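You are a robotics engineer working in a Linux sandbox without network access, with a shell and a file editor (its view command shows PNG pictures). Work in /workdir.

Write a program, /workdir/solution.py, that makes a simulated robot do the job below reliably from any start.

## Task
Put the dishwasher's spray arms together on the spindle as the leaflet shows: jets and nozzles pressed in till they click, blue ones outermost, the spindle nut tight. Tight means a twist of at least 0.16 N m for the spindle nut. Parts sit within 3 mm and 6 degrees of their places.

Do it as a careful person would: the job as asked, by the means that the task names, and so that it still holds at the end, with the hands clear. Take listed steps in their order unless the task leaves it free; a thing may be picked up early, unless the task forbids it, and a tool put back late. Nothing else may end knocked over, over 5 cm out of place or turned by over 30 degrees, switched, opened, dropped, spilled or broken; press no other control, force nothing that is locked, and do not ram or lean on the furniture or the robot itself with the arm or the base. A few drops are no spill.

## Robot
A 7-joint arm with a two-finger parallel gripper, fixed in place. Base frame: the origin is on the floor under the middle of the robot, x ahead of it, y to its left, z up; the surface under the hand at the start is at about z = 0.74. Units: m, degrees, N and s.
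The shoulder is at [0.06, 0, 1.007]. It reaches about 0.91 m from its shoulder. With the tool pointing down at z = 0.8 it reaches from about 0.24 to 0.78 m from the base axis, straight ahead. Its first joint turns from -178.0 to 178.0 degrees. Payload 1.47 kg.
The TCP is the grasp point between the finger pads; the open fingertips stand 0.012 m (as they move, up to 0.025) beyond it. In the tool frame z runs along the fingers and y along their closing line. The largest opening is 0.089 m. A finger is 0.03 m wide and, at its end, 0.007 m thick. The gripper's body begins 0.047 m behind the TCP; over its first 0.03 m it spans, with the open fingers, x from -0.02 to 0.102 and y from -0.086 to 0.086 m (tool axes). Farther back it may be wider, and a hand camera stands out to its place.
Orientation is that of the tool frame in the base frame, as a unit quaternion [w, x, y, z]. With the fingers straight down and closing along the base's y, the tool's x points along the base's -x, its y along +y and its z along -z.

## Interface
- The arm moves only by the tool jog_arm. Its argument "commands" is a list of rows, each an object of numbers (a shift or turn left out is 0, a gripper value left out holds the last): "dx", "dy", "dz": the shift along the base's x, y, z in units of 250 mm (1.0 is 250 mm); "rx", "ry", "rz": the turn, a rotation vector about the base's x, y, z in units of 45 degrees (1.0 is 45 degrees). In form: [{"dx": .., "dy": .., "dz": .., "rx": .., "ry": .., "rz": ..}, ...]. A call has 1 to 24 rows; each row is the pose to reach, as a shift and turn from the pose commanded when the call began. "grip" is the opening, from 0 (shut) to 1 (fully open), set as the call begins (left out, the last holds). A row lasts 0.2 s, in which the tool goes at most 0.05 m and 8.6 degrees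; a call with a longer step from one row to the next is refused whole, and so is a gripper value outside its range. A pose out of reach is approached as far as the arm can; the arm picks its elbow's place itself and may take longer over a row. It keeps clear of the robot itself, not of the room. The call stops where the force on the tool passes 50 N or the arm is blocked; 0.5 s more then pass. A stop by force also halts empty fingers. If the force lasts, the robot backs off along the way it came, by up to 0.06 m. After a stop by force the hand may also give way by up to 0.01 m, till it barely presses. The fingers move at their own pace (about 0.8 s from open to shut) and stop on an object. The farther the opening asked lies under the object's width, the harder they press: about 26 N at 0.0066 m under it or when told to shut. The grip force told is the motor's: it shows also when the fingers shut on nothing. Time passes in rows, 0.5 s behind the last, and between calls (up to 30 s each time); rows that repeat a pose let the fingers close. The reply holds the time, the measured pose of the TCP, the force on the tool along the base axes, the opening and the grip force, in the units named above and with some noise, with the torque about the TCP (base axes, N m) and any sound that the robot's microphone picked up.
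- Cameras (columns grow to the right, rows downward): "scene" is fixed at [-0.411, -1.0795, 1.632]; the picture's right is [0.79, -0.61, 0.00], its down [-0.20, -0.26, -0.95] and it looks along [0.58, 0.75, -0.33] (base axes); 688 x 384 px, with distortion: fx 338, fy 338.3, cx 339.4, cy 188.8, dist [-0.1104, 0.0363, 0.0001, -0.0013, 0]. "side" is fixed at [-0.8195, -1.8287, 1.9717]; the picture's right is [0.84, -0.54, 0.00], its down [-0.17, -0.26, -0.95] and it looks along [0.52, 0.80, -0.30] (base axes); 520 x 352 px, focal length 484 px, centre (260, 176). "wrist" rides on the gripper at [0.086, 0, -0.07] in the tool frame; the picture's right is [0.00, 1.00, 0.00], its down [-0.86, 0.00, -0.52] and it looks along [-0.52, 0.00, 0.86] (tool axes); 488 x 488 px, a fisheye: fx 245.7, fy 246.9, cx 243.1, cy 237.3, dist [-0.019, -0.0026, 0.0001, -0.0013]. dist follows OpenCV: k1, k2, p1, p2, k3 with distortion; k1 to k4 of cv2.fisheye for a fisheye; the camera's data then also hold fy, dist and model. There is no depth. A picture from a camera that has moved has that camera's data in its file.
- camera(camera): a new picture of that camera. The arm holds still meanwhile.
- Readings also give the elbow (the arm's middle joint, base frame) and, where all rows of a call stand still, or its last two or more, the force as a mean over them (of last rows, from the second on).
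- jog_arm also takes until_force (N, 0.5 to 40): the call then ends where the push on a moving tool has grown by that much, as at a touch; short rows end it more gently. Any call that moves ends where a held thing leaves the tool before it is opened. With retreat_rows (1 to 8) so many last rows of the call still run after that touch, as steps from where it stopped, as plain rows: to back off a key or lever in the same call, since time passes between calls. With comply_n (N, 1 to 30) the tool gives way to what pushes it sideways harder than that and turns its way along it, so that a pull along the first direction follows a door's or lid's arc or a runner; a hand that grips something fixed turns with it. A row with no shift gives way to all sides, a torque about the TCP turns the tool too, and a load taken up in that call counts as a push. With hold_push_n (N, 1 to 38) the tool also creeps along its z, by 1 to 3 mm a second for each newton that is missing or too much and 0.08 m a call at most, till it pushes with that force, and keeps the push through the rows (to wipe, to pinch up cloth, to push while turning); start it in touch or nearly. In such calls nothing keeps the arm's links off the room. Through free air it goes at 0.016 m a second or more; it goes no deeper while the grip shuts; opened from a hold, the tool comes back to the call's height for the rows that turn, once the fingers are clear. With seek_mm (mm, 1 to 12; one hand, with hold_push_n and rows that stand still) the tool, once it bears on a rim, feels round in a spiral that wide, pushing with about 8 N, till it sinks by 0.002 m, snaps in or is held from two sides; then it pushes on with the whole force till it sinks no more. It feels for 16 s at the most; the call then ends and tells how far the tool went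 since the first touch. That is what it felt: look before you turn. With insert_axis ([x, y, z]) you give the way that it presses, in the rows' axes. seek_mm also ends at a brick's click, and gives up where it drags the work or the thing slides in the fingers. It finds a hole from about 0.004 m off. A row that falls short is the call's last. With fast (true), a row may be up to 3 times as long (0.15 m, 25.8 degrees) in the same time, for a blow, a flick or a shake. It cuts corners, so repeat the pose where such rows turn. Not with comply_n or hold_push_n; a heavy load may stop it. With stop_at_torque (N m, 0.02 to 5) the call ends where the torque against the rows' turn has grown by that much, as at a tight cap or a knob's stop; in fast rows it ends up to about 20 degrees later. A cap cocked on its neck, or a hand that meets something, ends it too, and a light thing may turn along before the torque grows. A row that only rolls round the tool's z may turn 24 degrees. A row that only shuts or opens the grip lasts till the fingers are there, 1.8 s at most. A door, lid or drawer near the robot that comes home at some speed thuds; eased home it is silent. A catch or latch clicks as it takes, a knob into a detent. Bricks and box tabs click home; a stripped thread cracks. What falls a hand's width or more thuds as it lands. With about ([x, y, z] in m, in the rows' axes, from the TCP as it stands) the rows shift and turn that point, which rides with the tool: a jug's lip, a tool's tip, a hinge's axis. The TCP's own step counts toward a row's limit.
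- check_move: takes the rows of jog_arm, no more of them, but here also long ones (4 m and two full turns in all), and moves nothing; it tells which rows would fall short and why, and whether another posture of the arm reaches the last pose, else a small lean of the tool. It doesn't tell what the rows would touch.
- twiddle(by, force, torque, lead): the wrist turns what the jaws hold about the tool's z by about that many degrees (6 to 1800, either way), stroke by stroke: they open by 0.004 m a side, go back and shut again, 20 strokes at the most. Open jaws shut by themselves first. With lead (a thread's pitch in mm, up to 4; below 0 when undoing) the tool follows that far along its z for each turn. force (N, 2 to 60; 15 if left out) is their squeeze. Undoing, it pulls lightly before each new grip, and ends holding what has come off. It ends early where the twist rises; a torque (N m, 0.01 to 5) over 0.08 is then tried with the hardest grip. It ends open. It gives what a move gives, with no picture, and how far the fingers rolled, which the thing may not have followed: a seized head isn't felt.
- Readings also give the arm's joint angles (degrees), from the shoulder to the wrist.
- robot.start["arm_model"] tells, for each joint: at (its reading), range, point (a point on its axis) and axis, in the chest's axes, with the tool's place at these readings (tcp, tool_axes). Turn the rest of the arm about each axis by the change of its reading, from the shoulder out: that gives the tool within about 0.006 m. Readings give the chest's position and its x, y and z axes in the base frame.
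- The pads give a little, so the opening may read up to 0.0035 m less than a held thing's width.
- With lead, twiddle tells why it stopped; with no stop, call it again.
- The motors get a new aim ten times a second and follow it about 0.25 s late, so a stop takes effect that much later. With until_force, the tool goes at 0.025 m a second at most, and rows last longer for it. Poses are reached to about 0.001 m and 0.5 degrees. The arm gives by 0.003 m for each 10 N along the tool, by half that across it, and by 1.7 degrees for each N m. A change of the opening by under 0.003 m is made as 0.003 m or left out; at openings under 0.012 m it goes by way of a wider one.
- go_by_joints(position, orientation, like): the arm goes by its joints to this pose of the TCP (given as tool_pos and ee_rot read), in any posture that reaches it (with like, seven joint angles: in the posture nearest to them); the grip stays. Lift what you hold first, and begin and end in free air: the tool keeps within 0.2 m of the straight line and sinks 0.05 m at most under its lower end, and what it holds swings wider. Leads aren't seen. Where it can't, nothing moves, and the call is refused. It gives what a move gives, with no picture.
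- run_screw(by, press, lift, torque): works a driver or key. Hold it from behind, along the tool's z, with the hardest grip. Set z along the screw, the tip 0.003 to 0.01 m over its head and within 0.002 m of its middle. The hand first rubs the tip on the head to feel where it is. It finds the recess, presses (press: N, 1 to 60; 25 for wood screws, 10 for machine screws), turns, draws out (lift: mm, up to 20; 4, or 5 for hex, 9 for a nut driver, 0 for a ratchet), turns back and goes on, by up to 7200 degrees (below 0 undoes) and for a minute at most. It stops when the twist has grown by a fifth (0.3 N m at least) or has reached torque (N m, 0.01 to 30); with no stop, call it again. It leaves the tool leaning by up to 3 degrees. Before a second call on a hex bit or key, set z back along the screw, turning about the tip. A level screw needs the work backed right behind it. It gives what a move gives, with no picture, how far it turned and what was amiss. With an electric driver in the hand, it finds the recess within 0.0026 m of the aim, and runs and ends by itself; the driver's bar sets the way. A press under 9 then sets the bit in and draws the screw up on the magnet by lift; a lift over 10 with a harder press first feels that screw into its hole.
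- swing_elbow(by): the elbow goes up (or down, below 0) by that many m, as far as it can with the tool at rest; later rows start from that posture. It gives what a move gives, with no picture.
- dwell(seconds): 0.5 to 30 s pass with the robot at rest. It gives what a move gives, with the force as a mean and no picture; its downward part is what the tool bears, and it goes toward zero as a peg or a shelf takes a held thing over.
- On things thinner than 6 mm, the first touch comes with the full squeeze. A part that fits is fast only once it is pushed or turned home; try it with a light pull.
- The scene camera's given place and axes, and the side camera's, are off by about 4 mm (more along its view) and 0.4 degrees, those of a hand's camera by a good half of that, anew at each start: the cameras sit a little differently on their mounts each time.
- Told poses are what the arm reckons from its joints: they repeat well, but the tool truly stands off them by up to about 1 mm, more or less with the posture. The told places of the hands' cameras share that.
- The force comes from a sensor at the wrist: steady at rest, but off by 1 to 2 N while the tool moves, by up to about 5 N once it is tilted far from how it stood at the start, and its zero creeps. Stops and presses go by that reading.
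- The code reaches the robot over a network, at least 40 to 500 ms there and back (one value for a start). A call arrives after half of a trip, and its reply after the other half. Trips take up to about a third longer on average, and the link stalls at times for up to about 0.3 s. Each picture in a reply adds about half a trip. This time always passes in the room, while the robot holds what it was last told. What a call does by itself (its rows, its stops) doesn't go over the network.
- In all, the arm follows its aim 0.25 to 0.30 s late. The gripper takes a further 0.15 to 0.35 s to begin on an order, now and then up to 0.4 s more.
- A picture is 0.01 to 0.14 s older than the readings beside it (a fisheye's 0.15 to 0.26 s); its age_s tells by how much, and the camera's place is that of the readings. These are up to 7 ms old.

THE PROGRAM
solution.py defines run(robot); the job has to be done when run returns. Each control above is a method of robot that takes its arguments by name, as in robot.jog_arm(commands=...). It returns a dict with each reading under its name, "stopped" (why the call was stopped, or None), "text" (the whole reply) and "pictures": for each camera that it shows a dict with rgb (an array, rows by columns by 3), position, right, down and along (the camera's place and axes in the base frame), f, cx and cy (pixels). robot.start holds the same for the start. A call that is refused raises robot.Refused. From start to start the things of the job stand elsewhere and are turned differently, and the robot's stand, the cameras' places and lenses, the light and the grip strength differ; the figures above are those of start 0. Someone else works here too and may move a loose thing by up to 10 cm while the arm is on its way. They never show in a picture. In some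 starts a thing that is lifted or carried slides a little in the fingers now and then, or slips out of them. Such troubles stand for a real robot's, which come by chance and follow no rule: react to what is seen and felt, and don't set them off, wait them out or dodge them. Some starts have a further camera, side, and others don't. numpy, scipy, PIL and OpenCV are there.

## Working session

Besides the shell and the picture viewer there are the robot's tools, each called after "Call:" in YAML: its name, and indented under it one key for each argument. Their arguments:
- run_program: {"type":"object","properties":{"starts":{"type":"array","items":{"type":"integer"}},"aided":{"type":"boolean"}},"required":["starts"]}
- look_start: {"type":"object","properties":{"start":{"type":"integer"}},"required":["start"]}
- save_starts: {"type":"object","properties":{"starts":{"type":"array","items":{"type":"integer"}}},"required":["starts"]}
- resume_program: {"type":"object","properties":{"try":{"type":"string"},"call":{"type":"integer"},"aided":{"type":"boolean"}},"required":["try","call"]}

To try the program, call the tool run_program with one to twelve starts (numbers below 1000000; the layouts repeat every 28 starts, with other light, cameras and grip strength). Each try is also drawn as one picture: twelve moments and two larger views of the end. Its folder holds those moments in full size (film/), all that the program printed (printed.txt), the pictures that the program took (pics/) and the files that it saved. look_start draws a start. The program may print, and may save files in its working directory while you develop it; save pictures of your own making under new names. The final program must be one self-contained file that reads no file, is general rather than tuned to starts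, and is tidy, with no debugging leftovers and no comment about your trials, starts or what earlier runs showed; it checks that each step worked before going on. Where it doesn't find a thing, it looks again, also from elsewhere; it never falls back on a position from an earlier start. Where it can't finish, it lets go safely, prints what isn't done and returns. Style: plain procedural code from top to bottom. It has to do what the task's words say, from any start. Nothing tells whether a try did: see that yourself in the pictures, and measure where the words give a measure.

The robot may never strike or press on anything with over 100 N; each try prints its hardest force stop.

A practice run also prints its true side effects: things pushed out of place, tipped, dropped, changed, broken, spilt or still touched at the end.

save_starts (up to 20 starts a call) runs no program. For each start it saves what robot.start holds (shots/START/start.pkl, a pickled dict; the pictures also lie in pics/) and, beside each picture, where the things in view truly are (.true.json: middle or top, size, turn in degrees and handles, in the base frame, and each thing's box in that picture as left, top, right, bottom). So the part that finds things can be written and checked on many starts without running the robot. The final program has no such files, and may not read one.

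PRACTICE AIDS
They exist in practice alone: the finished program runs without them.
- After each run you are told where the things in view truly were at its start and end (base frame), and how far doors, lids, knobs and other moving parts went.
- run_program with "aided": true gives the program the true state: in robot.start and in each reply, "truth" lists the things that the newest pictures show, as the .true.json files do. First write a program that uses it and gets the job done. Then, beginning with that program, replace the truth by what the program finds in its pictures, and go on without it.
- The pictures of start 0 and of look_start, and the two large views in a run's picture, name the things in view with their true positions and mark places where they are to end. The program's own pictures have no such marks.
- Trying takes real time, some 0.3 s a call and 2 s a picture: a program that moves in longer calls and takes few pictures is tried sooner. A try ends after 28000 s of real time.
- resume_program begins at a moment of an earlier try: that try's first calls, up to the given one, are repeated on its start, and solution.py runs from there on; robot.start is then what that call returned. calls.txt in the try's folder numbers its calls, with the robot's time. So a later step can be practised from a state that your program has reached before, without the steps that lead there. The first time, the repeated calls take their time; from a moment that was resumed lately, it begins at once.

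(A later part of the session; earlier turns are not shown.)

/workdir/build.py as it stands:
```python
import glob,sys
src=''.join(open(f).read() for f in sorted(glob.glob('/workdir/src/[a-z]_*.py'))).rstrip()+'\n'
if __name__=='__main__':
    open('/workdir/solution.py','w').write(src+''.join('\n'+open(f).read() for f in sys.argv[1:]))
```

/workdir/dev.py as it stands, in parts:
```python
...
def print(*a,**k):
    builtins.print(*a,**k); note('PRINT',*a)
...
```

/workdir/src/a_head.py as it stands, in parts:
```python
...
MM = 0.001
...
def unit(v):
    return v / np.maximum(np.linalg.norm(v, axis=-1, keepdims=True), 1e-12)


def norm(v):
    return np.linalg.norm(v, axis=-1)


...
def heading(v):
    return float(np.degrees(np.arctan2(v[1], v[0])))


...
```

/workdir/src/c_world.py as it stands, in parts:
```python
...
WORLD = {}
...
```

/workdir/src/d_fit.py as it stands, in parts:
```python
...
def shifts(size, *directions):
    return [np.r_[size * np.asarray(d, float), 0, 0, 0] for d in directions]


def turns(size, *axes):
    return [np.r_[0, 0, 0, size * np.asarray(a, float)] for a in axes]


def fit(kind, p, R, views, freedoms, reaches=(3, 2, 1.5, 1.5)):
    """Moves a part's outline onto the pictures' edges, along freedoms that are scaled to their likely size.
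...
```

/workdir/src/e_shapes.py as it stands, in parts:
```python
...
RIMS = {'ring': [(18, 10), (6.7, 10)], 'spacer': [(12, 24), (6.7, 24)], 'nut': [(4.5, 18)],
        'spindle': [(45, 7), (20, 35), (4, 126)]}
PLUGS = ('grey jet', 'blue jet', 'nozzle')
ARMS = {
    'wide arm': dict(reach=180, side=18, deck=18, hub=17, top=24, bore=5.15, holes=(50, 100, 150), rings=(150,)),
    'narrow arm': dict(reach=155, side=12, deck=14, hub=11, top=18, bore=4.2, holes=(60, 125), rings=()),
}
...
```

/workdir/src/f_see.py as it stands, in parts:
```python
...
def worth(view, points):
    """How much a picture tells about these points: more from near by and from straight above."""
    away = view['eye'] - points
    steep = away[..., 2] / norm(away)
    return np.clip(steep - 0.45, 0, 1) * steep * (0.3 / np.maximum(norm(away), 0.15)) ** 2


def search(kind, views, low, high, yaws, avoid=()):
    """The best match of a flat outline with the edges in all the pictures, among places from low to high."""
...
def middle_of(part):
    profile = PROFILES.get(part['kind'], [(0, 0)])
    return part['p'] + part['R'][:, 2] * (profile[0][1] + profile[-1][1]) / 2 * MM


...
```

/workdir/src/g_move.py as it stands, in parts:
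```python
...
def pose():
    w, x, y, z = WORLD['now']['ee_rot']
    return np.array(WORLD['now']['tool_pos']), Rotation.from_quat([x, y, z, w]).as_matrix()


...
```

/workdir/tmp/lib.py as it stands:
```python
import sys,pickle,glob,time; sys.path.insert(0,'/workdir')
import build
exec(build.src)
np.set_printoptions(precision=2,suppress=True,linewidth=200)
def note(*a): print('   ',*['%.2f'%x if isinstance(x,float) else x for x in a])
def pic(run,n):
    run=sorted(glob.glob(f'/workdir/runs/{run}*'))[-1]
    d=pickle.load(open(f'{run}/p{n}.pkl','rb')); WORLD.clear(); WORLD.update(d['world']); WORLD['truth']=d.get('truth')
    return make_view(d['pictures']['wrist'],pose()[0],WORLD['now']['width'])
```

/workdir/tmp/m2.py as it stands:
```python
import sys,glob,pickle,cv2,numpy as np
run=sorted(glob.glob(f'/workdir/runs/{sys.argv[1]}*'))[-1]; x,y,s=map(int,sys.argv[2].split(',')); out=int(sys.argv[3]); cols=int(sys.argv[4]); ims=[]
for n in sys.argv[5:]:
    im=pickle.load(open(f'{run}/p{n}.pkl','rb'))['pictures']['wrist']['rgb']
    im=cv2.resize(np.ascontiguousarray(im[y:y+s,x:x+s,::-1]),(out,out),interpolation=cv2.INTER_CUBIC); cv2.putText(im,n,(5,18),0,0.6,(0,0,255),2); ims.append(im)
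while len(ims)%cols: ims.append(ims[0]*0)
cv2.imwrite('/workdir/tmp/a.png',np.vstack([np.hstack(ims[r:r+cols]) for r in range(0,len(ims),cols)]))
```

View /workdir/tmp/a.png

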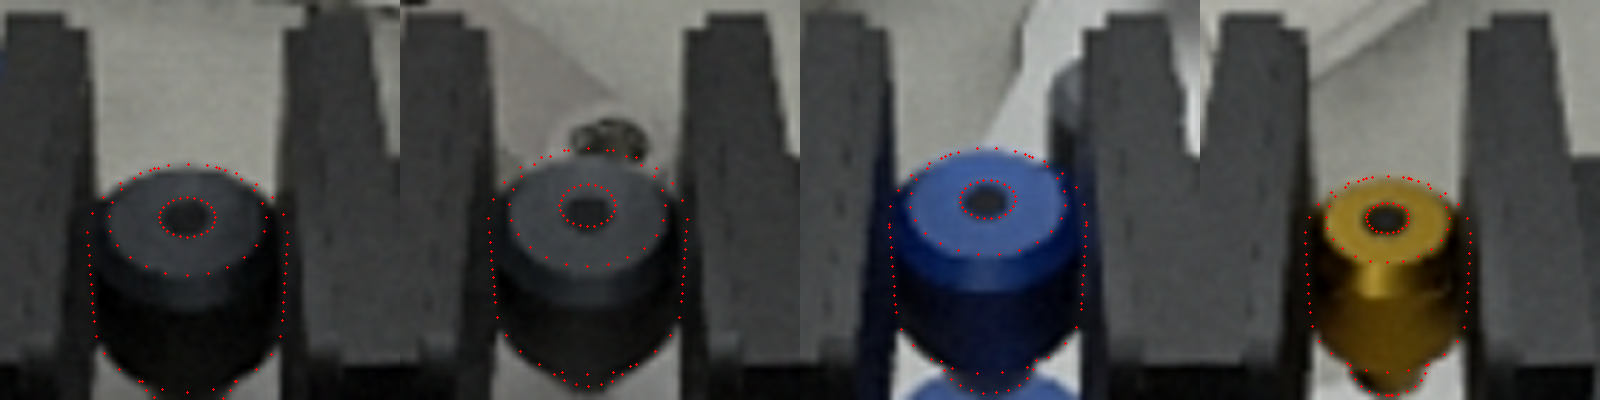

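```bash
cd /workdir && python3 - <<'EOF'
s=open('src/e_shapes.py').read()
s=s.replace("""        'spindle': [(45, 7), (20, 35), (4, 126)]}""","""        'grey jet': [(7, 14), (2.2, 14)], 'blue jet': [(7, 14), (2.2, 14)], 'nozzle': [(5.5, 13), (1.8, 13)],
        'spindle': [(45, 7), (20, 35), (4, 126)]}""")
open('src/e_shapes.py','w').write(s)
EOF
cat > tmp/t22.py <<'EOF'
exec(open('/workdir/tmp/lib.py').read())
import re,os
N={'ring':'bearing ring','spacer':'spacer sleeve','nut':'spindle nut','grey jet':'grey wash jet','blue jet':'blue drive jet','nozzle':'brass rinse nozzle','wide arm':'wide wash arm','narrow arm':'narrow rinse arm'}
rng=np.random.default_rng(0)
rows=[]
for run in sorted(glob.glob('/workdir/runs/019_*')+glob.glob('/workdir/runs/021_*')):
    for l in open(run+'/log.txt'):
        m=re.match(r'(\d+) PIC look<carry',l)
        if not m: continue
        v=pic(os.path.basename(run),int(m[1])); h=WORLD['held']
        if h['kind'] in ARMS: continue
        seen=dict(v,eye=WORLD['eye'],axes=WORLD['axes'],clear=v['open'])
        ray=unit(middle_of(h)-WORLD['eye']); across=np.cross(ray,Y)
        out=[]
        for rr in (0.2,3):
            fr=shifts(1.5*MM,across)+shifts(rr*MM,ray)+shifts(.4*MM,Y)+turns(1,Y)+turns(1,X,Z)
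            p,R,s=fit(h['kind'],h['p'],h['R'],[seen],fr)
            out+=[s,(p-h['p'])@across/MM,(p-h['p'])@ray/MM]
        tp,tR=pose(); c=tp+tR@middle_of(h)
        T=[t for t in WORLD['truth'] if t['name']==N[h['kind']]]
        t=min(T,key=lambda t:norm(c-t['centre'])); e=(t['centre']-c)@tR/MM
        print(os.path.basename(run),m[1],h['kind'],np.array(out),'true',np.array([e@across,e@ray]))
EOF
python3 tmp/t22.py | sort -k3,3
```

```text
019_start9 309 blue jet [0.78 0.25 0.01 0.78 0.19 0.57] true [0.04 0.25]
019_start9 373 blue jet [0.71 0.46 0.   0.74 0.45 0.54] true [-0.25  0.02]
019_start9 104 grey jet [0.79 0.06 0.01 0.78 0.06 0.22] true [-0.99 -0.8 ]
019_start9 127 grey jet [0.73 0.48 0.02 0.74 0.39 1.41] true [-0.51  0.22]
019_start9 164 grey jet [ 0.73  0.17 -0.01  0.72  0.17 -0.2 ] true [0.21 0.03]
019_start9 250 grey jet [0.76 0.25 0.03 0.79 0.26 1.08] true [-0.52 -0.38]
019_start9 287 grey jet [0.75 0.71 0.   0.79 0.67 2.05] true [0.56 1.04]
019_start9 429 nozzle [ 0.77  0.32 -0.02  0.77  0.32 -0.89] true [0.21 0.27]
019_start9 481 nozzle [ 0.79  0.13 -0.    0.79  0.13 -0.13] true [-0.06  0.69]
019_start9 533 nozzle [0.79 0.21 0.   0.79 0.21 0.02] true [0.58 0.46]
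021_start0 140 nozzle [ 0.73 -0.04  0.01  0.74 -0.04  0.18] true [0.35 0.98]
021_start0 185 nozzle [ 0.69 -0.04 -0.    0.7  -0.05  0.01] true [0.79 1.04]
021_start0 225 nozzle [ 0.75  0.34 -0.02  0.73  0.33 -0.89] true [0.1 0.8]
021_start0 270 nozzle [ 0.74  0.12 -0.    0.75  0.1   0.17] true [1.22 0.02]
021_start2 121 nozzle [0.75 0.11 0.02 0.74 0.11 0.74] true [-0.05  0.87]
021_start5 139 nozzle [0.65 0.11 0.01 0.66 0.07 0.72] true [0.42 1.48]
021_start5 160 nozzle [0.68 0.38 0.01 0.69 0.31 1.33] true [0.3  1.39]
021_start5 209 nozzle [0.64 0.08 0.04 0.68 0.05 1.83] true [-0.12  1.43]
021_start7 141 nozzle [ 0.76  0.11 -0.03  0.74  0.1  -0.86] true [-0.23  0.5 ]
021_start7 161 nozzle [ 0.73  0.18 -0.01  0.73  0.18 -0.41] true [0.08 0.39]
021_start7 213 nozzle [ 0.69  0.23 -0.02  0.69  0.22 -0.54] true [-0.08  0.97]
021_start9 106 nozzle [ 0.83  0.19 -0.01  0.81  0.19 -0.4 ] true [-0.44  0.05]
021_start9 126 nozzle [0.75 0.1  0.01 0.76 0.1  0.43] true [0.03 0.41]
021_start9 172 nozzle [0.76 0.05 0.01 0.74 0.05 0.51] true [-0.33 -0.5 ]
021_start9 211 nozzle [ 0.8   0.16 -0.    0.81  0.15 -0.22] true [-0.18 -0.24]
021_start9 248 nut [0.49 0.11 0.04 0.63 0.3  2.15] true [0.68 1.15]
019_start1 35 ring [0.67 0.18 0.09 0.62 0.25 1.18] true [0.27 0.13]
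019_start4 35 ring [ 0.68  0.17  0.02  0.69 -0.04  1.73] true [0.33 0.5 ]
019_start9 35 ring [0.69 0.32 0.07 0.69 0.21 1.2 ] true [-0.02 -0.19]
021_start0 62 ring [0.71 0.02 0.   0.71 0.02 0.06] true [-0.16 -0.66]
021_start2 34 ring [0.65 0.09 0.09 0.67 0.04 0.33] true [-0.7  -1.27]
021_start5 35 ring [0.66 0.24 0.04 0.67 0.08 1.33] true [-1.03  0.1 ]
021_start7 34 ring [0.69 0.1  0.08 0.7  0.02 1.03] true [0.68 0.96]
021_start9 35 ring [ 0.69  0.04  0.08  0.69 -0.06  1.02] true [-0.73 -0.44]
019_start9 394 spacer [0.62 0.04 0.08 0.73 0.45 2.33] true [-0.31 -1.4 ]
021_start0 100 spacer [ 0.52 -0.03  0.06  0.65  0.45  2.53] true [ 0.81 -0.49]
021_start2 69 spacer [0.58 0.15 0.05 0.65 0.49 2.05] true [-0.24 -0.86]
021_start5 73 spacer [ 0.61 -0.    0.04  0.68  0.4   2.1 ] true [ 0.03 -0.78]
021_start7 103 spacer [0.44 0.11 0.04 0.59 0.47 2.2 ] true [ 1.19 -1.25]
021_start9 69 spacer [0.65 0.19 0.06 0.8  0.6  2.2 ] true [ 0.31 -1.27]
```

```bash
cd /workdir && cut -c1-190 runs/021_start2/log.txt | sed 's/stopped in row \([0-9]*\): touch.*/touch \1/' | awk '/STEP \(.nozzle/{f=1} f' | grep -v "scan<survey" | grep -v "line<travel\|by_joints" | sed -n 1,110p; python3 tmp/m2.py 021_start6 0,0,488 600 2 3 5
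```

```text
    STEP ('nozzle', 'narrow arm', array([0.06, 0.  , 0.01]))
    TAKE nozzle [614.25 -72.03 747.38] axis [ 0.22  0.97 -0.01] tool [ 0.08 -0.02 -1.  ] total 7.29 False
91 162s grip<take<move_aside  [ 657.5 -191.4  891.7] e[-0.3  0.2 -0.2] F[0.1, -0.1, 0.1] w29.4  
96 PIC look<take<move_aside cpu 29
97 171s line<take<move_aside  [602.7 -70.6 802. ] e[ 0.2 -0.7 -0.1] F[-0.1, -0.1, 0.1] w29.4  
98 174s line<take<move_aside {'until_force': 5} [602.2 -70.1 767.1] e[-0.3 -0.2  0. ] F[0.1, -0.1, -0.4] w29.4  
99 PIC look<take<move_aside cpu 30
    beside 0.85 [ 0.52  0.04 -0.71] 0.82
100 176s grip<take<move_aside  [602.2 -70.  767.3] e[-0.3 -0.1  0.2] F[0.0, -0.1, -0.3] w22.7  
101 177s line<take<move_aside  [602.2 -70.2 797.4] e[-0.3 -0.3  0.3] F[0.4, 0.0, -0.5] w22.7  
104 PIC look<lay_down<move_aside cpu 31
105 184s line<lay_down<move_aside {'until_force': 5} [487.3 -65.6 767.5] e[-0.1  0.   0.5] F[0.1, -0.2, -0.5] w22.7  
106 185s grip<let_go<lay_down  [487.4 -65.6 767.5] e[-0.   0.   0.5] F[0.1, -0.3, 0.0] w34.9  
107 186s line<lay_down<move_aside  [487.  -65.9 807.2] e[-0.4 -0.3 -0.3] F[0.0, -0.4, 0.0] w34.9  
    TAKE nozzle [499.92 -65.73 747.04] axis [ 0.    1.   -0.01] tool [ 0.  0. -1.] total 1.45 False
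108 188s grip<take<fetch  [487.1 -66.  807.1] e[-0.3 -0.4 -0.4] F[0.0, -0.3, 0.0] w28.8  
111 PIC look<take<fetch cpu 32
112 197s line<take<fetch  [502.7 -50.1 800.8] e[ 0.3 -0.1 -0.2] F[0.0, 0.2, 0.0] w28.8  
113 200s line<take<fetch {'until_force': 5} [502.6 -50.4 765.9] e[ 0.2 -0.4 -0.1] F[-0.1, -0.1, -0.2] w28.8  
114 PIC look<take<fetch cpu 32
    beside 0.93 [0.06 0.12 0.28] 0.40
115 201s grip<take<fetch  [502.5 -50.3 765.9] e[ 0.1 -0.3 -0.1] F[-0.1, 0.0, -0.3] w14.7  
116 202s line<take<fetch  [502.3 -50.1 796. ] e[-0.1 -0.1  0. ] F[0.0, -0.3, -0.3] w14.7  
121 PIC look<carry<press_in cpu 32
    held nozzle [0.7  0.22 0.32 0.38 0.32] [-0.06 -0.26 -0.03] [ 0.02  0.14 -0.78] at [-16.28  -0.26  18.08] [99.97 -1.37  1.99]
    true-est (tool) [-0.6 -1.4  0.6] tilt true 1 est 0.7
    arm 0.89 [-0.27 -0.25  0.01] 60.30 [-0.04  0.23]
122 213s line<press_in<run  [ 663.4 -145.1  879. ] e[ 0.3 -0.2  0.1] F[-0.7, -1.3, -0.2] w14.7  
123 215s line<press_in<run {'until_force': 9} [ 663.7 -145.7  862.9] e[ 0.6 -0.8 11.6] F[-0.3, -1.0, 2.4] w14.7 touch 10
    high 3.70
124 219s line<press_in<run {'until_force': 20} [ 664.1 -146.   858.2] e[ 0.4 -0.3 35.3] F[-0.7, -1.0, 3.8] w14.7 touch 13
125 220s line<press_in<run  [ 661.5 -144.8  860.7] e[-1.7  0.7 -2.2] F[-1.4, -3.7, 0.7] w14.7  
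126 221s grip<let_go<press_in  [ 662.1 -143.8  860.9] e[-1.1  1.7 -2. ] F[0.0, -0.9, 0.5] w22.4  
127 222s line<press_in<run  [ 662.3 -144.5  891.1] e[-0.9  1.  -1.8] F[-0.4, -1.3, -0.2] w22.4  
    STEP ('nozzle', 'narrow arm', array([-0.12,  0.  ,  0.01]))
128 225s grip<turn_arm<move_aside  [ 662.2 -144.5  891.1] e[-1.   1.  -1.8] F[-0.3, -1.3, -0.2] w40.3  
134 236s line<turn_arm<move_aside {'until_force': 5} [ 582.2 -322.6  866.1] e[ 0.  -0.1  0.2] F[0.5, -0.3, 0.1] w40.3  
135 238s grip<turn_arm<move_aside  [ 582.3 -322.7  866.2] e[ 0.1 -0.2  0.3] F[0.6, -0.3, 0.1] w25.9  
136 240s line<turn_arm<move_aside  [ 567.7 -312.9  866.2] e[-0.4  0.3  0.3] F[0.2, -0.2, 0.2] w25.9  
137 241s line<turn_arm<move_aside  [ 555.3 -302.4  866.3] e[-0.  -0.3  0.4] F[0.6, 0.1, 0.1] w25.9  
138 242s line<turn_arm<move_aside  [ 544.  -289.8  865.5] e[ 0.  -0.2 -0.4] F[0.8, 0.2, 0.3] w25.9  
139 243s line<turn_arm<move_aside  [ 534.3 -276.   866.2] e[-0.  -0.3  0.3] F[0.7, -0.5, 0.1] w25.9  
140 244s line<turn_arm<move_aside  [ 526.3 -261.   865.9] e[-0.2 -0.3 -0. ] F[0.5, -0.5, 0.3] w25.9  
141 245s line<turn_arm<move_aside  [ 520.5 -245.2  866. ] e[-0.  -0.3  0.1] F[-0.2, -0.8, 0.2] w25.9  
142 247s grip<turn_arm<move_aside  [ 520.5 -245.3  866. ] e[-0.  -0.4  0.1] F[0.4, -0.4, -0.3] w39.7  
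143 248s line<turn_arm<move_aside  [ 520.3 -245.4  906.2] e[-0.2 -0.5  0.3] F[0.4, -0.4, -0.3] w39.7  
144 250s grip<turn_arm<move_aside  [ 520.3 -245.4  906. ] e[-0.2 -0.5  0.1] F[0.6, -0.4, -0.4] w51.5  
147 258s line<turn_arm<move_aside {'until_force': 5} [649.3 -45.7 817.7] e[ 0.  -0.1  0.4] F[0.1, -0.4, -0.2] w51.5  
148 260s grip<turn_arm<move_aside  [649.3 -45.7 818. ] e[ 0.  -0.1  0.7] F[-0.1, -0.5, 0.1] w38.1  
149 261s line<turn_arm<move_aside  [627.7 -47.  817.3] e[-0.2  0.1  0. ] F[1.2, -0.1, -0.3] w38.1  
150 262s line<turn_arm<move_aside  [606.6 -51.6 817.7] e[-0.3 -0.2  0.4] F[1.3, -0.9, 0.0] w38.1  
151 263s line<turn_arm<move_aside  [587.3 -58.2 817.6] e[0.6 0.3 0.3] F[0.4, 1.4, 0.6] w38.1  
152 264s line<turn_arm<move_aside  [567.6 -68.4 817.2] e[-0.  -0.1 -0.1] F[0.7, -0.4, 0.3] w38.1  
153 265s line<turn_arm<move_aside  [550.1 -80.2 817.4] e[0.1 0.3 0.1] F[0.1, 0.3, 0.2] w38.1  
154 266s line<turn_arm<move_aside  [534.5 -94.9 817.6] e[ 0.3 -0.   0.3] F[0.4, 0.5, 0.3] w38.1  
155 268s line<turn_arm<move_aside  [ 520.8 -111.5  817.6] e[ 0.4 -0.2  0.3] F[0.2, 0.0, 0.4] w38.1  
156 269s line<turn_arm<move_aside  [ 509.2 -129.3  817.6] e[0.2 0.1 0.3] F[0.8, 0.7, 0.2] w38.1  
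157 270s line<turn_arm<move_aside  [ 500.  -149.   817.7] e[-0.1 -0.1  0.4] F[0.4, 0.5, 0.0] w38.1  
158 271s line<turn_arm<move_aside  [ 493.5 -168.9  817.7] e[-0.4  0.5  0.4] F[-0.5, 0.5, 0.2] w38.1  
159 273s grip<turn_arm<move_aside  [ 493.5 -168.9  817.8] e[-0.4  0.5  0.5] F[0.1, 0.0, 0.2] w51.5  
160 274s line<turn_arm<move_aside  [ 493.9 -169.2  857.4] e[0.  0.2 0.1] F[0.3, -0.2, -0.2] w51.5  
    TAKE nozzle [ 625.03 -124.47  747.46] axis [-0.92 -0.4  -0.  ] tool [-0.  0. -1.] total 0.01 False
161 276s grip<take<move_aside  [ 494.  -169.2  857.3] e[0.1 0.2 0. ] F[0.2, -0.2, -0.2] w36.8  
164 PIC look<take<move_aside cpu 36
165 282s line<take<move_aside  [ 625.1 -124.   801. ] e[-0.  -0.3  0.2] F[0.2, -0.3, 0.0] w36.8  
166 285s line<take<move_aside {'until_force': 5} [ 625.7 -124.1  766.1] e[ 0.6 -0.4  0.3] F[0.0, -0.3, 0.1] w36.8  
167 PIC look<take<move_aside cpu 36
    beside 0.87 [0.24 0.11 0.09] 0.89
168 286s grip<take<move_aside  [ 625.6 -124.   766.2] e[ 0.5 -0.3  0.4] F[0.1, -0.2, -0.1] w22.7  
169 288s line<take<move_aside  [ 625.3 -124.2  796.5] e[ 0.2 -0.5  0.7] F[0.3, -0.4, 0.0] w22.7  
172 PIC look<lay_down<move_aside cpu 37
173 294s line<lay_down<move_aside {'until_force': 5} [500.7 -86.5 766.2] e[ 0.4 -0.5  1.1] F[0.2, 0.1, 0.8] w22.7  
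174 296s grip<let_go<lay_down  [500.5 -86.4 765.1] e[ 0.2 -0.4  0. ] F[0.2, -0.1, 0.1] w34.9  
175 297s line<lay_down<move_aside  [500.8 -86.7 805.6] e[ 0.3 -0.3  0.5] F[0.6, 0.1, -0.5] w34.9  
176 299s grip<turn_arm<square_arms  [500.9 -86.7 805.4] e[ 0.4 -0.3  0.3] F[0.5, 0.0, -0.3] w51.8  
179 307s line<turn_arm<square_arms {'until_force': 5} [ 493.9 -169.4  817.2] e[ 0.  -0.  -0.1] F[0.3, -0.2, 0.0] w51.8  
180 309s grip<turn_arm<square_arms  [ 494.  -169.5  817.5] e[ 0.1 -0.1  0.2] F[0.4, -0.3, 0.1] w38.1  
181 310s line<turn_arm<square_arms  [ 499.9 -149.1  817.2] e[-0.2 -0.2 -0.1] F[0.5, -0.5, 0.1] w38.1  
182 311s line<turn_arm<square_arms  [ 509.  -129.8  817.4] e[-0.1 -0.5  0.1] F[-1.1, 0.0, 0.5] w38.1  
183 312s line<turn_arm<square_arms  [ 520.9 -111.   817.5] e[0.4 0.2 0.2] F[0.2, -0.6, 0.0] w38.1  
184 314s line<turn_arm<square_arms  [533.7 -94.9 817.8] e[-0.6 -0.1  0.5] F[-0.1, 0.2, 0.2] w38.1  
185 315s line<turn_arm<square_arms  [549.9 -80.5 817.6] e[-0.3 -0.2  0.3] F[-0.3, -0.2, 0.1] w38.1  
186 316s line<turn_arm<square_arms  [567.7 -68.6 817.3] e[-0.2 -0.5  0. ] F[-0.6, 0.5, 0.2] w38.1  
187 317s line<turn_arm<square_arms  [587.1 -58.4 817.5] e[0.1 0.  0.2] F[-0.3, 0.2, 0.1] w38.1  
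188 318s line<turn_arm<square_arms  [606.9 -51.3 817.4] e[-0.4  0.1  0.1] F[-0.7, 0.5, 0.2] w38.1  
189 319s line<turn_arm<square_arms  [628.4 -46.9 817.3] e[0.1 0.2 0. ] F[-0.7, 0.0, 0.4] w38.1  
190 320s line<turn_arm<square_arms  [649.5 -45.6 817.5] e[-0.2  0.   0.2] F[-0.3, 0.2, -0.1] w38.1  
191 322s grip<turn_arm<square_arms  [649.4 -45.7 817.5] e[-0.3 -0.1  0.2] F[0.1, -0.3, -0.1] w51.5  
192 323s line<turn_arm<square_arms  [649.6 -45.6 857.8] e[-0.1  0.   0.5] F[0.1, -0.2, -0.3] w51.5  
193 325s grip<turn_arm<square_arms  [649.6 -45.7 857.6] e[-0.1 -0.1  0.3] F[0.2, -0.3, -0.2] w39.7  
196 331s line<turn_arm<square_arms {'until_force': 5} [ 520.5 -245.4  866.7] e[-0.  -0.5  0.8] F[0.1, -0.2, 0.2] w39.7  
197 332s grip<turn_arm<square_arms  [ 520.5 -245.3  866.8] e[-0.  -0.4  0.9] F[0.1, -0.2, 0.2] w21.8  
198 334s line<turn_arm<square_arms  [ 526.4 -260.7  866.4] e[-0.1  0.   0.5] F[0.2, -0.1, -0.1] w21.8  
199 335s line<turn_arm<square_arms  [ 534.9 -275.9  866.1] e[ 0.6 -0.2  0.2] F[0.0, -0.1, 0.0] w21.8  
200 336s line<turn_arm<square_arms  [ 544.2 -289.8  866.3] e[ 0.2 -0.2  0.4] F[0.1, -0.4, -0.2] w21.8  
201 337s line<turn_arm<square_arms  [ 555.6 -302.   866. ] e[0.3 0.1 0.1] F[0.0, 0.0, 0.0] w21.8  
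202 338s line<turn_arm<square_arms  [ 568.3 -312.8  865.4] e[ 0.2  0.4 -0.5] F[0.2, 0.3, -0.2] w21.8  
203 339s line<turn_arm<square_arms  [ 582.2 -323.1  866.3] e[ 0.  -0.6  0.4] F[0.6, -0.2, -0.3] w21.8  
204 341s grip<turn_arm<square_arms  [ 582.3 -322.9  866.5] e[ 0.1 -0.4  0.6] F[0.5, -0.3, -0.2] w39.7  
205 342s line<turn_arm<square_arms  [ 582.4 -322.9  906.2] e[ 0.2 -0.4  0.3] F[0.2, -0.1, 0.1] w39.7  
    TAKE nozzle [500.38 -86.08 747.62] axis [-0.87 -0.5   0.  ] tool [-0. -0. -1.] total 0.91 False
206 344s grip<take<fetch  [ 582.5 -322.9  906.2] e[ 0.3 -0.4  0.3] F[0.1, -0.1, 0.1] w28.8  
209 PIC look<take<fetch cpu 39
210 349s line<take<fetch  [484.2 -91.  801.5] e[-0.1 -0.1  0.5] F[0.1, -0.1, 0.4] w28.8  
211 350s line<take<fetch {'until_force': 5} [484.6 -90.9 798.6] e[ 0.3  0.  32.6] F[0.1, 0.1, 2.7] w28.8 touch 3
212 PIC look<take<fetch cpu 39
    beside 0.94 [ 0.09 -0.27  0.87] 1.32
213 352s line<take<fetch  [484.2 -91.4 858.3] e[-0.4 -0.5 -0.3] F[-0.1, -0.3, 0.0] w28.8  
214 PIC look<take<fetch cpu 39
    TAKE nozzle [498.38 -84.02 747.46] axis [-0.86 -0.5   0.02] tool [-0. -0. -1.] total 0.90 False
```

View /workdir/tmp/a.png

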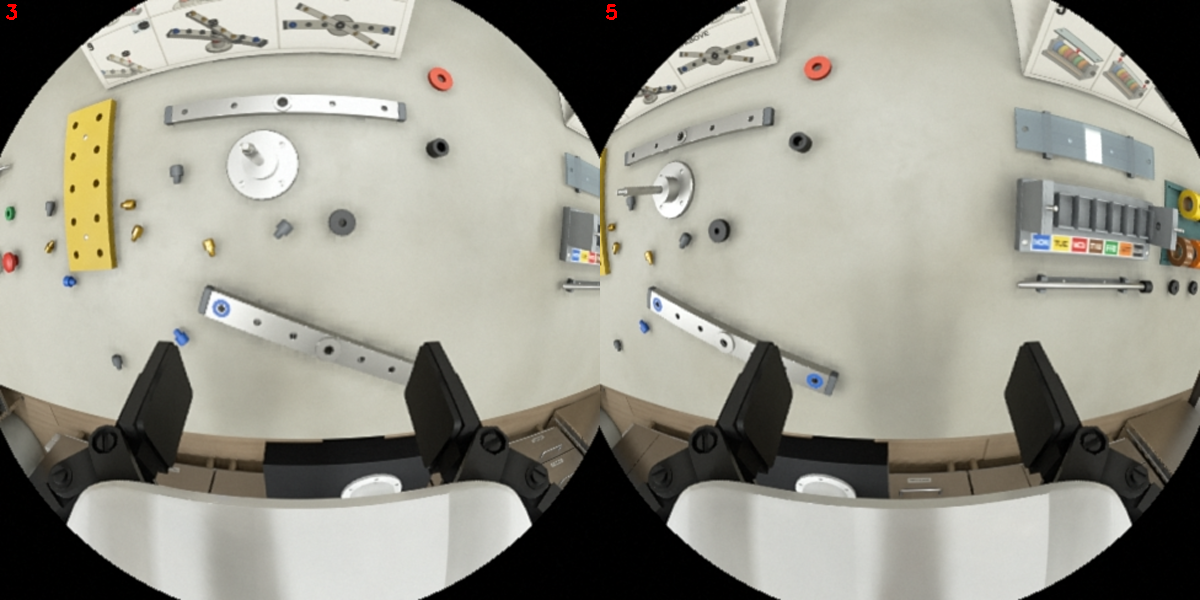

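```bash
cd /workdir && cat > tmp/t23.py <<'EOF'
exec(open('/workdir/tmp/lib.py').read())
vs=[pic('021_start6',n) for n in (3,5)]
s=search('rack',vs,(0.45,-0.4),(0.85,0.6),range(-8,9,2)); print(s[0],s[1],heading(s[2][:,0]),[worth(v,s[1]) for v in vs])
EOF
python3 tmp/t23.py; cut -c1-190 runs/021_start2/log.txt | sed 's/stopped in row \([0-9]*\): touch.*/touch \1/' | awk '/^206 /{f=1} f' | grep -E "touch|by_joints<travel<take|TAKE|PRINT" | head -40; grep -E "^(20[6-9]|21[01]) " runs/021_start2/log.txt | cut -c1-400
```

```text
0.7321480512619019 [0.65 0.46 0.74] 0.0 [np.float64(0.08981507637678142), np.float64(0.006818463896755129)]
208 348s by_joints<travel<take  [486.7 -93.4 825.5] e[-0.6  0.2 -0.5] F[0.1, -0.2, 0.1] w28.8   q[  2.   7. -14. 135.   3.  39. 136.]
211 350s line<take<fetch {'until_force': 5} [484.6 -90.9 798.6] e[ 0.3  0.  32.6] F[0.1, 0.1, 2.7] w28.8 touch 3
    TAKE nozzle [498.38 -84.02 747.46] axis [-0.86 -0.5   0.02] tool [-0. -0. -1.] total 0.90 False
215 354s by_joints<travel<take  [485.2 -91.5 826. ] e[-0.1  0.1  0. ] F[0.4, 0.0, 0.5] w28.8   q[  6.   7. -18. 135.   4.  39. 135.]
218 357s line<take<fetch {'until_force': 5} [486.3 -91.2 799.4] e[ 0.6  0.1 33.4] F[-1.5, 0.9, 2.6] w28.5 touch 3
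    TAKE nozzle [498.39 -83.82 747.46] axis [-0.87 -0.5   0.01] tool [-0. -0. -1.] total 0.94 False
222 361s by_joints<travel<take  [485.5 -91.2 825.3] e[ 0.2  0.1 -0.7] F[0.4, -0.1, -0.3] w28.8   q[  6.   7. -18. 135.   4.  39. 136.]
225 364s line<take<fetch {'until_force': 5} [486.  -91.  798.6] e[ 0.5  0.1 32.6] F[-0.9, 0.5, 3.0] w28.5 touch 3
    TAKE nozzle [498.34 -83.67 747.49] axis [-0.87 -0.49  0.01] tool [-0. -0. -1.] total 0.97 False
229 368s by_joints<travel<take  [485.5 -91.2 825.9] e[ 0.3 -0.1 -0.1] F[0.5, -0.5, -0.1] w28.8   q[  6.   7. -18. 135.   3.  38. 136.]
232 371s line<take<fetch {'until_force': 5} [486.2 -91.2 798.8] e[ 0.2  0.1 32.8] F[-1.1, 0.6, 3.3] w28.5 touch 3
    TAKE nozzle [498.46 -83.68 747.43] axis [-0.87 -0.5   0.  ] tool [-0. -0. -1.] total 0.94 False
236 375s by_joints<travel<take  [485.4 -91.2 826. ] e[0. 0. 0.] F[0.2, -0.5, -0.2] w28.8   q[ 12.   7. -24. 135.   5.  39. 135.]
239 378s line<take<fetch {'until_force': 5} [485.3 -90.9 799.5] e[-0.  -0.1 33.5] F[-0.4, 0.5, 2.4] w28.8 touch 3
    PRINT nozzle: no nozzle could be taken
    TAKE nozzle [498.73 -82.74 747.63] axis [-0.88 -0.47  0.  ] tool [-0. -0. -1.] total 0.99 False
263 419s by_joints<travel<take  [485.7 -89.6 826.5] e[0.3 0.2 0.5] F[0.5, -0.2, 0.0] w28.8   q[  9.   7. -21. 135.   4.  39. 137.]
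266 423s line<take<fetch {'until_force': 5} [486.  -90.8 780.5] e[ 0.6  0.3 14.5] F[-0.3, 0.1, 2.2] w28.8 touch 7
    TAKE nozzle [498.5  -83.87 747.49] axis [-0.87 -0.49  0.  ] tool [-0. -0. -1.] total 0.96 False
270 427s by_joints<travel<take  [485.1 -91.2 826.1] e[-0.3  0.1  0.1] F[0.1, 0.0, -0.3] w28.8   q[ 11.   7. -23. 135.   5.  39. 135.]
273 430s line<take<fetch {'until_force': 5} [486.3 -91.3 781.2] e[ 0.7 -0.1 15.2] F[-0.8, 0.7, 2.2] w28.8 touch 7
    TAKE nozzle [498.23 -83.47 747.46] axis [-0.86 -0.51  0.  ] tool [-0. -0. -1.] total 0.90 False
277 434s by_joints<travel<take  [485.5 -91.1 826.4] e[0.3 0.1 0.4] F[0.4, 0.1, -0.2] w28.8   q[  5.   7. -18. 135.   3.  39. 134.]
280 438s line<take<fetch {'until_force': 5} [486.7 -91.1 780.7] e[ 1.  -0.2 14.7] F[-0.6, 0.2, 2.5] w28.8 touch 7
    TAKE nozzle [498.62 -83.66 747.45] axis [-0.86 -0.5   0.  ] tool [-0. -0. -1.] total 0.93 False
284 442s by_joints<travel<take  [485.3 -91.6 826.4] e[-0.3 -0.4  0.4] F[0.3, -0.2, 0.0] w28.8   q[  6.   7. -18. 135.   3.  39. 135.]
287 446s line<take<fetch {'until_force': 5} [486.1 -90.5 780. ] e[ 0.7  0.2 14. ] F[-1.8, 1.2, 2.3] w28.8 touch 7
    TAKE nozzle [498.42 -83.33 747.46] axis [-0.87 -0.49 -0.01] tool [-0. -0. -1.] total 0.99 False
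291 449s by_joints<travel<take  [485.4 -90.7 826.2] e[0.1 0.1 0.2] F[0.2, 0.0, 0.2] w28.8   q[  6.   7. -18. 135.   3.  39. 136.]
294 453s line<take<fetch {'until_force': 5} [485.2 -90.3 780. ] e[-0.3  0.5 14. ] F[-1.0, 0.3, 1.6] w28.8 touch 7
    TAKE nozzle [498.31 -83.55 747.48] axis [-0.88 -0.48  0.01] tool [-0. -0. -1.] total 0.95 False
298 458s by_joints<travel<take  [485.  -91.5 826.3] e[-0.  -0.7  0.3] F[0.3, 0.0, 0.0] w28.8   q[ -0.   6. -12. 135.   2.  39. 138.]
301 461s line<take<fetch {'until_force': 5} [485.2 -91.4 780.6] e[-0.1 -0.3 14.6] F[-1.2, 0.8, 2.1] w28.8 touch 7
    PRINT nozzle: no nozzle could be taken
    TAKE nozzle [498.41 -82.75 747.5 ] axis [-0.87 -0.5  -0.01] tool [-0. -0. -1.] total 0.98 False
325 501s by_joints<travel<take  [485.6 -90.4 826.3] e[ 0.3 -0.1  0.3] F[0.4, 0.1, 0.3] w28.8   q[ 17.   7. -28. 135.   6.  38. 134.]
328 505s line<take<fetch {'until_force': 5} [485.6 -90.5 779.7] e[ 0.3  0.1 13.7] F[-1.0, 0.5, 2.8] w28.8 touch 8
    TAKE nozzle [498.22 -83.79 747.47] axis [-0.86 -0.51  0.01] tool [-0. -0. -1.] total 0.88 False
332 509s by_joints<travel<take  [485.3 -91.8 826.3] e[ 0.  -0.3  0.3] F[0.3, -0.1, -0.1] w28.8   q[  2.   7. -14. 135.   3.  39. 135.]
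335 513s line<take<fetch {'until_force': 5} [485.6 -90.9 781.1] e[ 0.2  0.1 15.1] F[-1.6, 0.4, 2.7] w28.8 touch 7
206 344s grip<take<fetch  [ 582.5 -322.9  906.2] e[ 0.3 -0.4  0.3] F[0.1, -0.1, 0.1] w28.8  
207 345s line<travel<take  [ 582.2 -323.5  940.6] e[-0.3 -0.6  0.6] F[0.3, -0.3, -0.1] w28.8  
208 348s by_joints<travel<take  [486.7 -93.4 825.5] e[-0.6  0.2 -0.5] F[0.1, -0.2, 0.1] w28.8   q[  2.   7. -14. 135.   3.  39. 136.]
209 PIC look<take<fetch cpu 39
210 349s line<take<fetch  [484.2 -91.  801.5] e[-0.1 -0.1  0.5] F[0.1, -0.1, 0.4] w28.8  
211 350s line<take<fetch {'until_force': 5} [484.6 -90.9 798.6] e[ 0.3  0.  32.6] F[0.1, 0.1, 2.7] w28.8 stopped in row 3: touch; the commanded pose now lies on the row's line, as far along as the tool got 
```

View /workdir/runs/021_start2/film.png

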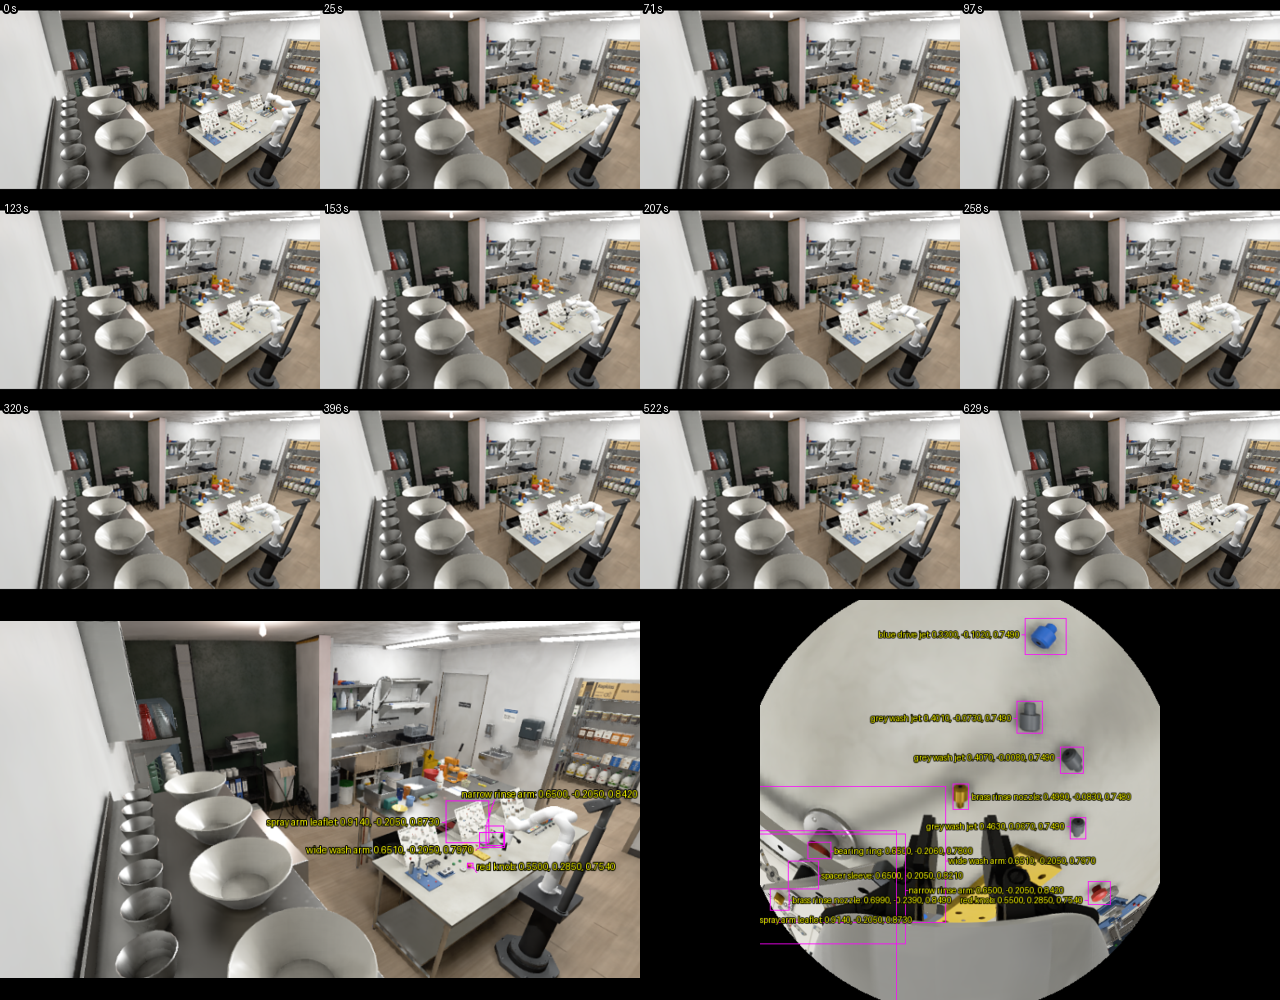

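```bash
cd /workdir && cut -c1-190 runs/021_start7/log.txt | sed 's/stopped in row \([0-9]*\): touch.*/touch \1/' | awk '/STEP \(.wide/{f=1} f' | grep -v "scan<survey" | head -24; grep -h REFUSED runs/021_*/log.txt | sed 's/\(\.[0-9]\)[0-9]*/\1/g' | cut -c50-; grep -A1 -B1 REFUSED runs/021_start7/log.txt | cut -c1-170 | sed 's/\(\.[0-9]\)[0-9]*/\1/g'; cat tmp/t11.py
```

```text
    STEP ('wide arm', None, None)
    TAKE wide arm [ 603.13 -185.91  739.8 ] axis [0. 0. 1.] tool [ 0.01  0.42 -0.91] total 0.23 False
39 73s grip<take<fetch  [ 696.2 -157.6  834.7] e[ 0.  -0.1  0.2] F[0.1, 0.0, 0.0] w50.4  
40 75s line<travel<take  [ 696.2 -157.5  940.5] e[0.  0.1 0.5] F[0.2, 0.1, -0.3] w50.4  
41 76s by_joints<travel<take  [ 602.5 -193.6  899.9] e[-0.4  0.1 -0.1] F[0.0, -0.1, 0.1] w50.4   q[ -24.   33.   -6.   84.   26.   77. -126.]
42 78s line<travel<take  [ 602.7 -193.1  828.8] e[-0.2  0.6 -0.4] F[0.1, -0.1, 0.0] w50.4  
43 PIC look<take<fetch cpu 17
    arm again 0.90
44 80s line<take<fetch  [ 602.5 -193.4  803.6] e[-0.1  0.3 -0.6] F[-0.1, -0.1, 0.2] w50.4  
45 82s line<take<fetch {'until_force': 5} [ 602.5 -193.3  769.2] e[-0.1  0.4 -0. ] F[0.1, -0.2, 0.0] w50.4  
46 PIC look<take<fetch cpu 17
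    beside 0.91 [ 0.08 -0.02  0.33] 0.00
47 85s grip<take<fetch  [ 602.5 -193.5  769.5] e[-0.1  0.2  0.3] F[0.3, -0.1, -0.1] w36.0  
48 86s line<take<fetch  [ 602.3 -193.5  799.6] e[-0.3  0.2  0.4] F[0.1, 0.0, -2.5] w36.0  
    PRINT wide arm: the wide arm cannot be brought to its place in this grasp
49 88s recover<run<run {'seconds': 1} [ 602.3 -193.4  799.4] e F[0.1, 0.0, -2.6] w36.0  
50 89s line<recover<run  [ 602.6 -193.4  830. ] e[0.3 0.  0.6] F[0.0, -0.1, -2.6] w36.0  
51 94s by_joints<travel<lay_down  [ 497.7 -320.1  860.2] e[1.5 1.  0.2] F[0.1, 0.0, -2.6] w36.0   q[ -27.   27.  -21.  102.   37.   66. -126.]
52 96s line<travel<lay_down  [ 495.8 -321.4  804.1] e[-0.4 -0.3 -0. ] F[0.0, -0.2, -2.4] w36.0  
53 PIC look<lay_down<recover cpu 21
54 100s line<lay_down<recover {'until_force': 5} [ 496.7 -321.3  769.4] e[ 0.5 -0.2  1.3] F[0.2, -0.2, 1.3] w36.0  
55 102s grip<let_go<lay_down  [ 497.2 -321.4  769.5] e[ 1.  -0.3  1.4] F[0.0, 0.0, -0.1] w47.6  
56 103s line<lay_down<recover  [ 497.5 -320.9  810.4] e[0.3 0.5 0.9] F[0.0, -0.1, -0.2] w47.6  
58 108s by_joints<travel<scan  [ 665.9 -420.6  940.6] e[ 0.2 -0.6 -0.1] F[-0.1, 0.0, 0.1] w88.8   q[-31.  52. -15.  48.  22.  70. -45.]
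othing moved [-47.5, 41.7, -3.1, 72.5, 73.3, 115.2, -120.0] [ 19.5  11.1 -10.6 117.1   1.5  44.3 135.8]
othing moved [-15.1, 23.4, 28.5, 107.7, -114.6, 76.7, 129.0] [ -6.9  15.8  -1.8 128.2   1.1  36.  -68.4]
othing moved [56.0, 66.2, -76.7, 126.3, -153.2, 36.5, -135.0] [   6.8   32.5  -31.9  112.4  -32.7   48.4 -100.9]
137 257s line<take<fetch  [525.1 -70.9 796.3] e[0.2 0.1 0.3] F[-0.1, 0.0, -0.2] w15.2  
    REFUSED go_by_joints it found no way there; nothing moved [-15.1, 23.4, 28.5, 107.7, -114.6, 76.7
138 260s by_joints<travel<carry  [ 569.8 -110.5  851.2] e[0.4 0.1 0.3] F[-0.4, -0.2, -0.3] w15.2   q[-10.  20.  12. 118. -56.  56.  30.]
--
209 390s by_joints<travel<carry  [ 492.3 -308.2  810.6] e[-0.   0.  -0.7] F[0.0, -0.3, -0.4] w14.8   q[   7.   32.  -32.  112.  -33.   48. -101.]
    REFUSED go_by_joints it found no way there; nothing moved [56.0, 66.2, -76.7, 126.3, -153.2, 36.5
210 392s by_joints<travel<carry  [ 542.5 -346.9  865.9] e[-0.1  0.3  0.3] F[0.0, -0.7, -0.7] w14.8   q[  31.   48.  -54.  120.  -94.   43. -118.]
import pickle,glob,sys,time
sys.path.insert(0,'/workdir'); import build; exec(compile(build.src,'src','exec'))
np.set_printoptions(precision=1,suppress=True,linewidth=170)
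NAMES={'ring':'bearing ring','spacer':'spacer sleeve','nut':'spindle nut','grey jet':'grey wash jet','blue jet':'blue drive jet','nozzle':'brass rinse nozzle','wide arm':'wide wash arm','narrow arm':'narrow rinse arm'}
def views_of(d,names):
    rs=[pickle.load(open(f'{d}/{n}.pkl','rb')) for n in names]
    return [make_view(r['pictures']['wrist'],np.array(r['pose']['tool_pos']),r['pose']['width']) for r in rs],rs
def prep(d):
    WORLD.update(eye=CAMERA_AT,axes=CAMERA_AXES,fixed={'table':block((0.65,0,0.64),(0.42,1.5,0.1))},parts=[],held=None)
    V,rs=views_of(d,['s0','s3','s8']); calibrate(V,rs[0]['pose']['width']); WORLD['now']=rs[0]['pose']
    V,rs=views_of(d,[f's{i}' for i in range(1,11)])
    T={}
    for r in rs:
        for t in r['truth']: T[t['name'],tuple(t['centre'])]=t
    return V,list(T.values())
if __name__=='__main__':
  for d in sorted(glob.glob('runs/01[34]_*')):
    V,T=prep(d); map_fixtures(V); map_arms(V,ARMS); map_surroundings(V); sp=WORLD['spindle']
    P=small_parts(V,*WORLD['area']); print(d,len(P),'min good %.2f'%min(p['merit'] for p in P[:13]),[round((p['p'][2]-.74)*1e3,1) for p in WORLD['parts']]); used=set()
    for p in P:
        c=middle_of(p); t=min(T,key=lambda t:norm(c-t['centre'])); e=(c-t['centre'])/MM; ok=NAMES[p['kind']]==t['name'] and norm(e)<3
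        if ok: used.add(id(t))
        else: print('    BAD',p['kind'],(c-sp)/MM,'Rz %.2f'%p['R'][2,2],'m %.2f s %.2f'%(p['merit'],p['support']),t['name'],e)
    for t in T:
        if t['name'] in list(NAMES.values())[:6] and id(t) not in used: print('    MISSED',t['name'],t['centre'],t['tilt'])
    WORLD['parts']+=P[:13]; pickle.dump(WORLD,open(f'tmp/W{d[5:]}.pkl','wb'))
```

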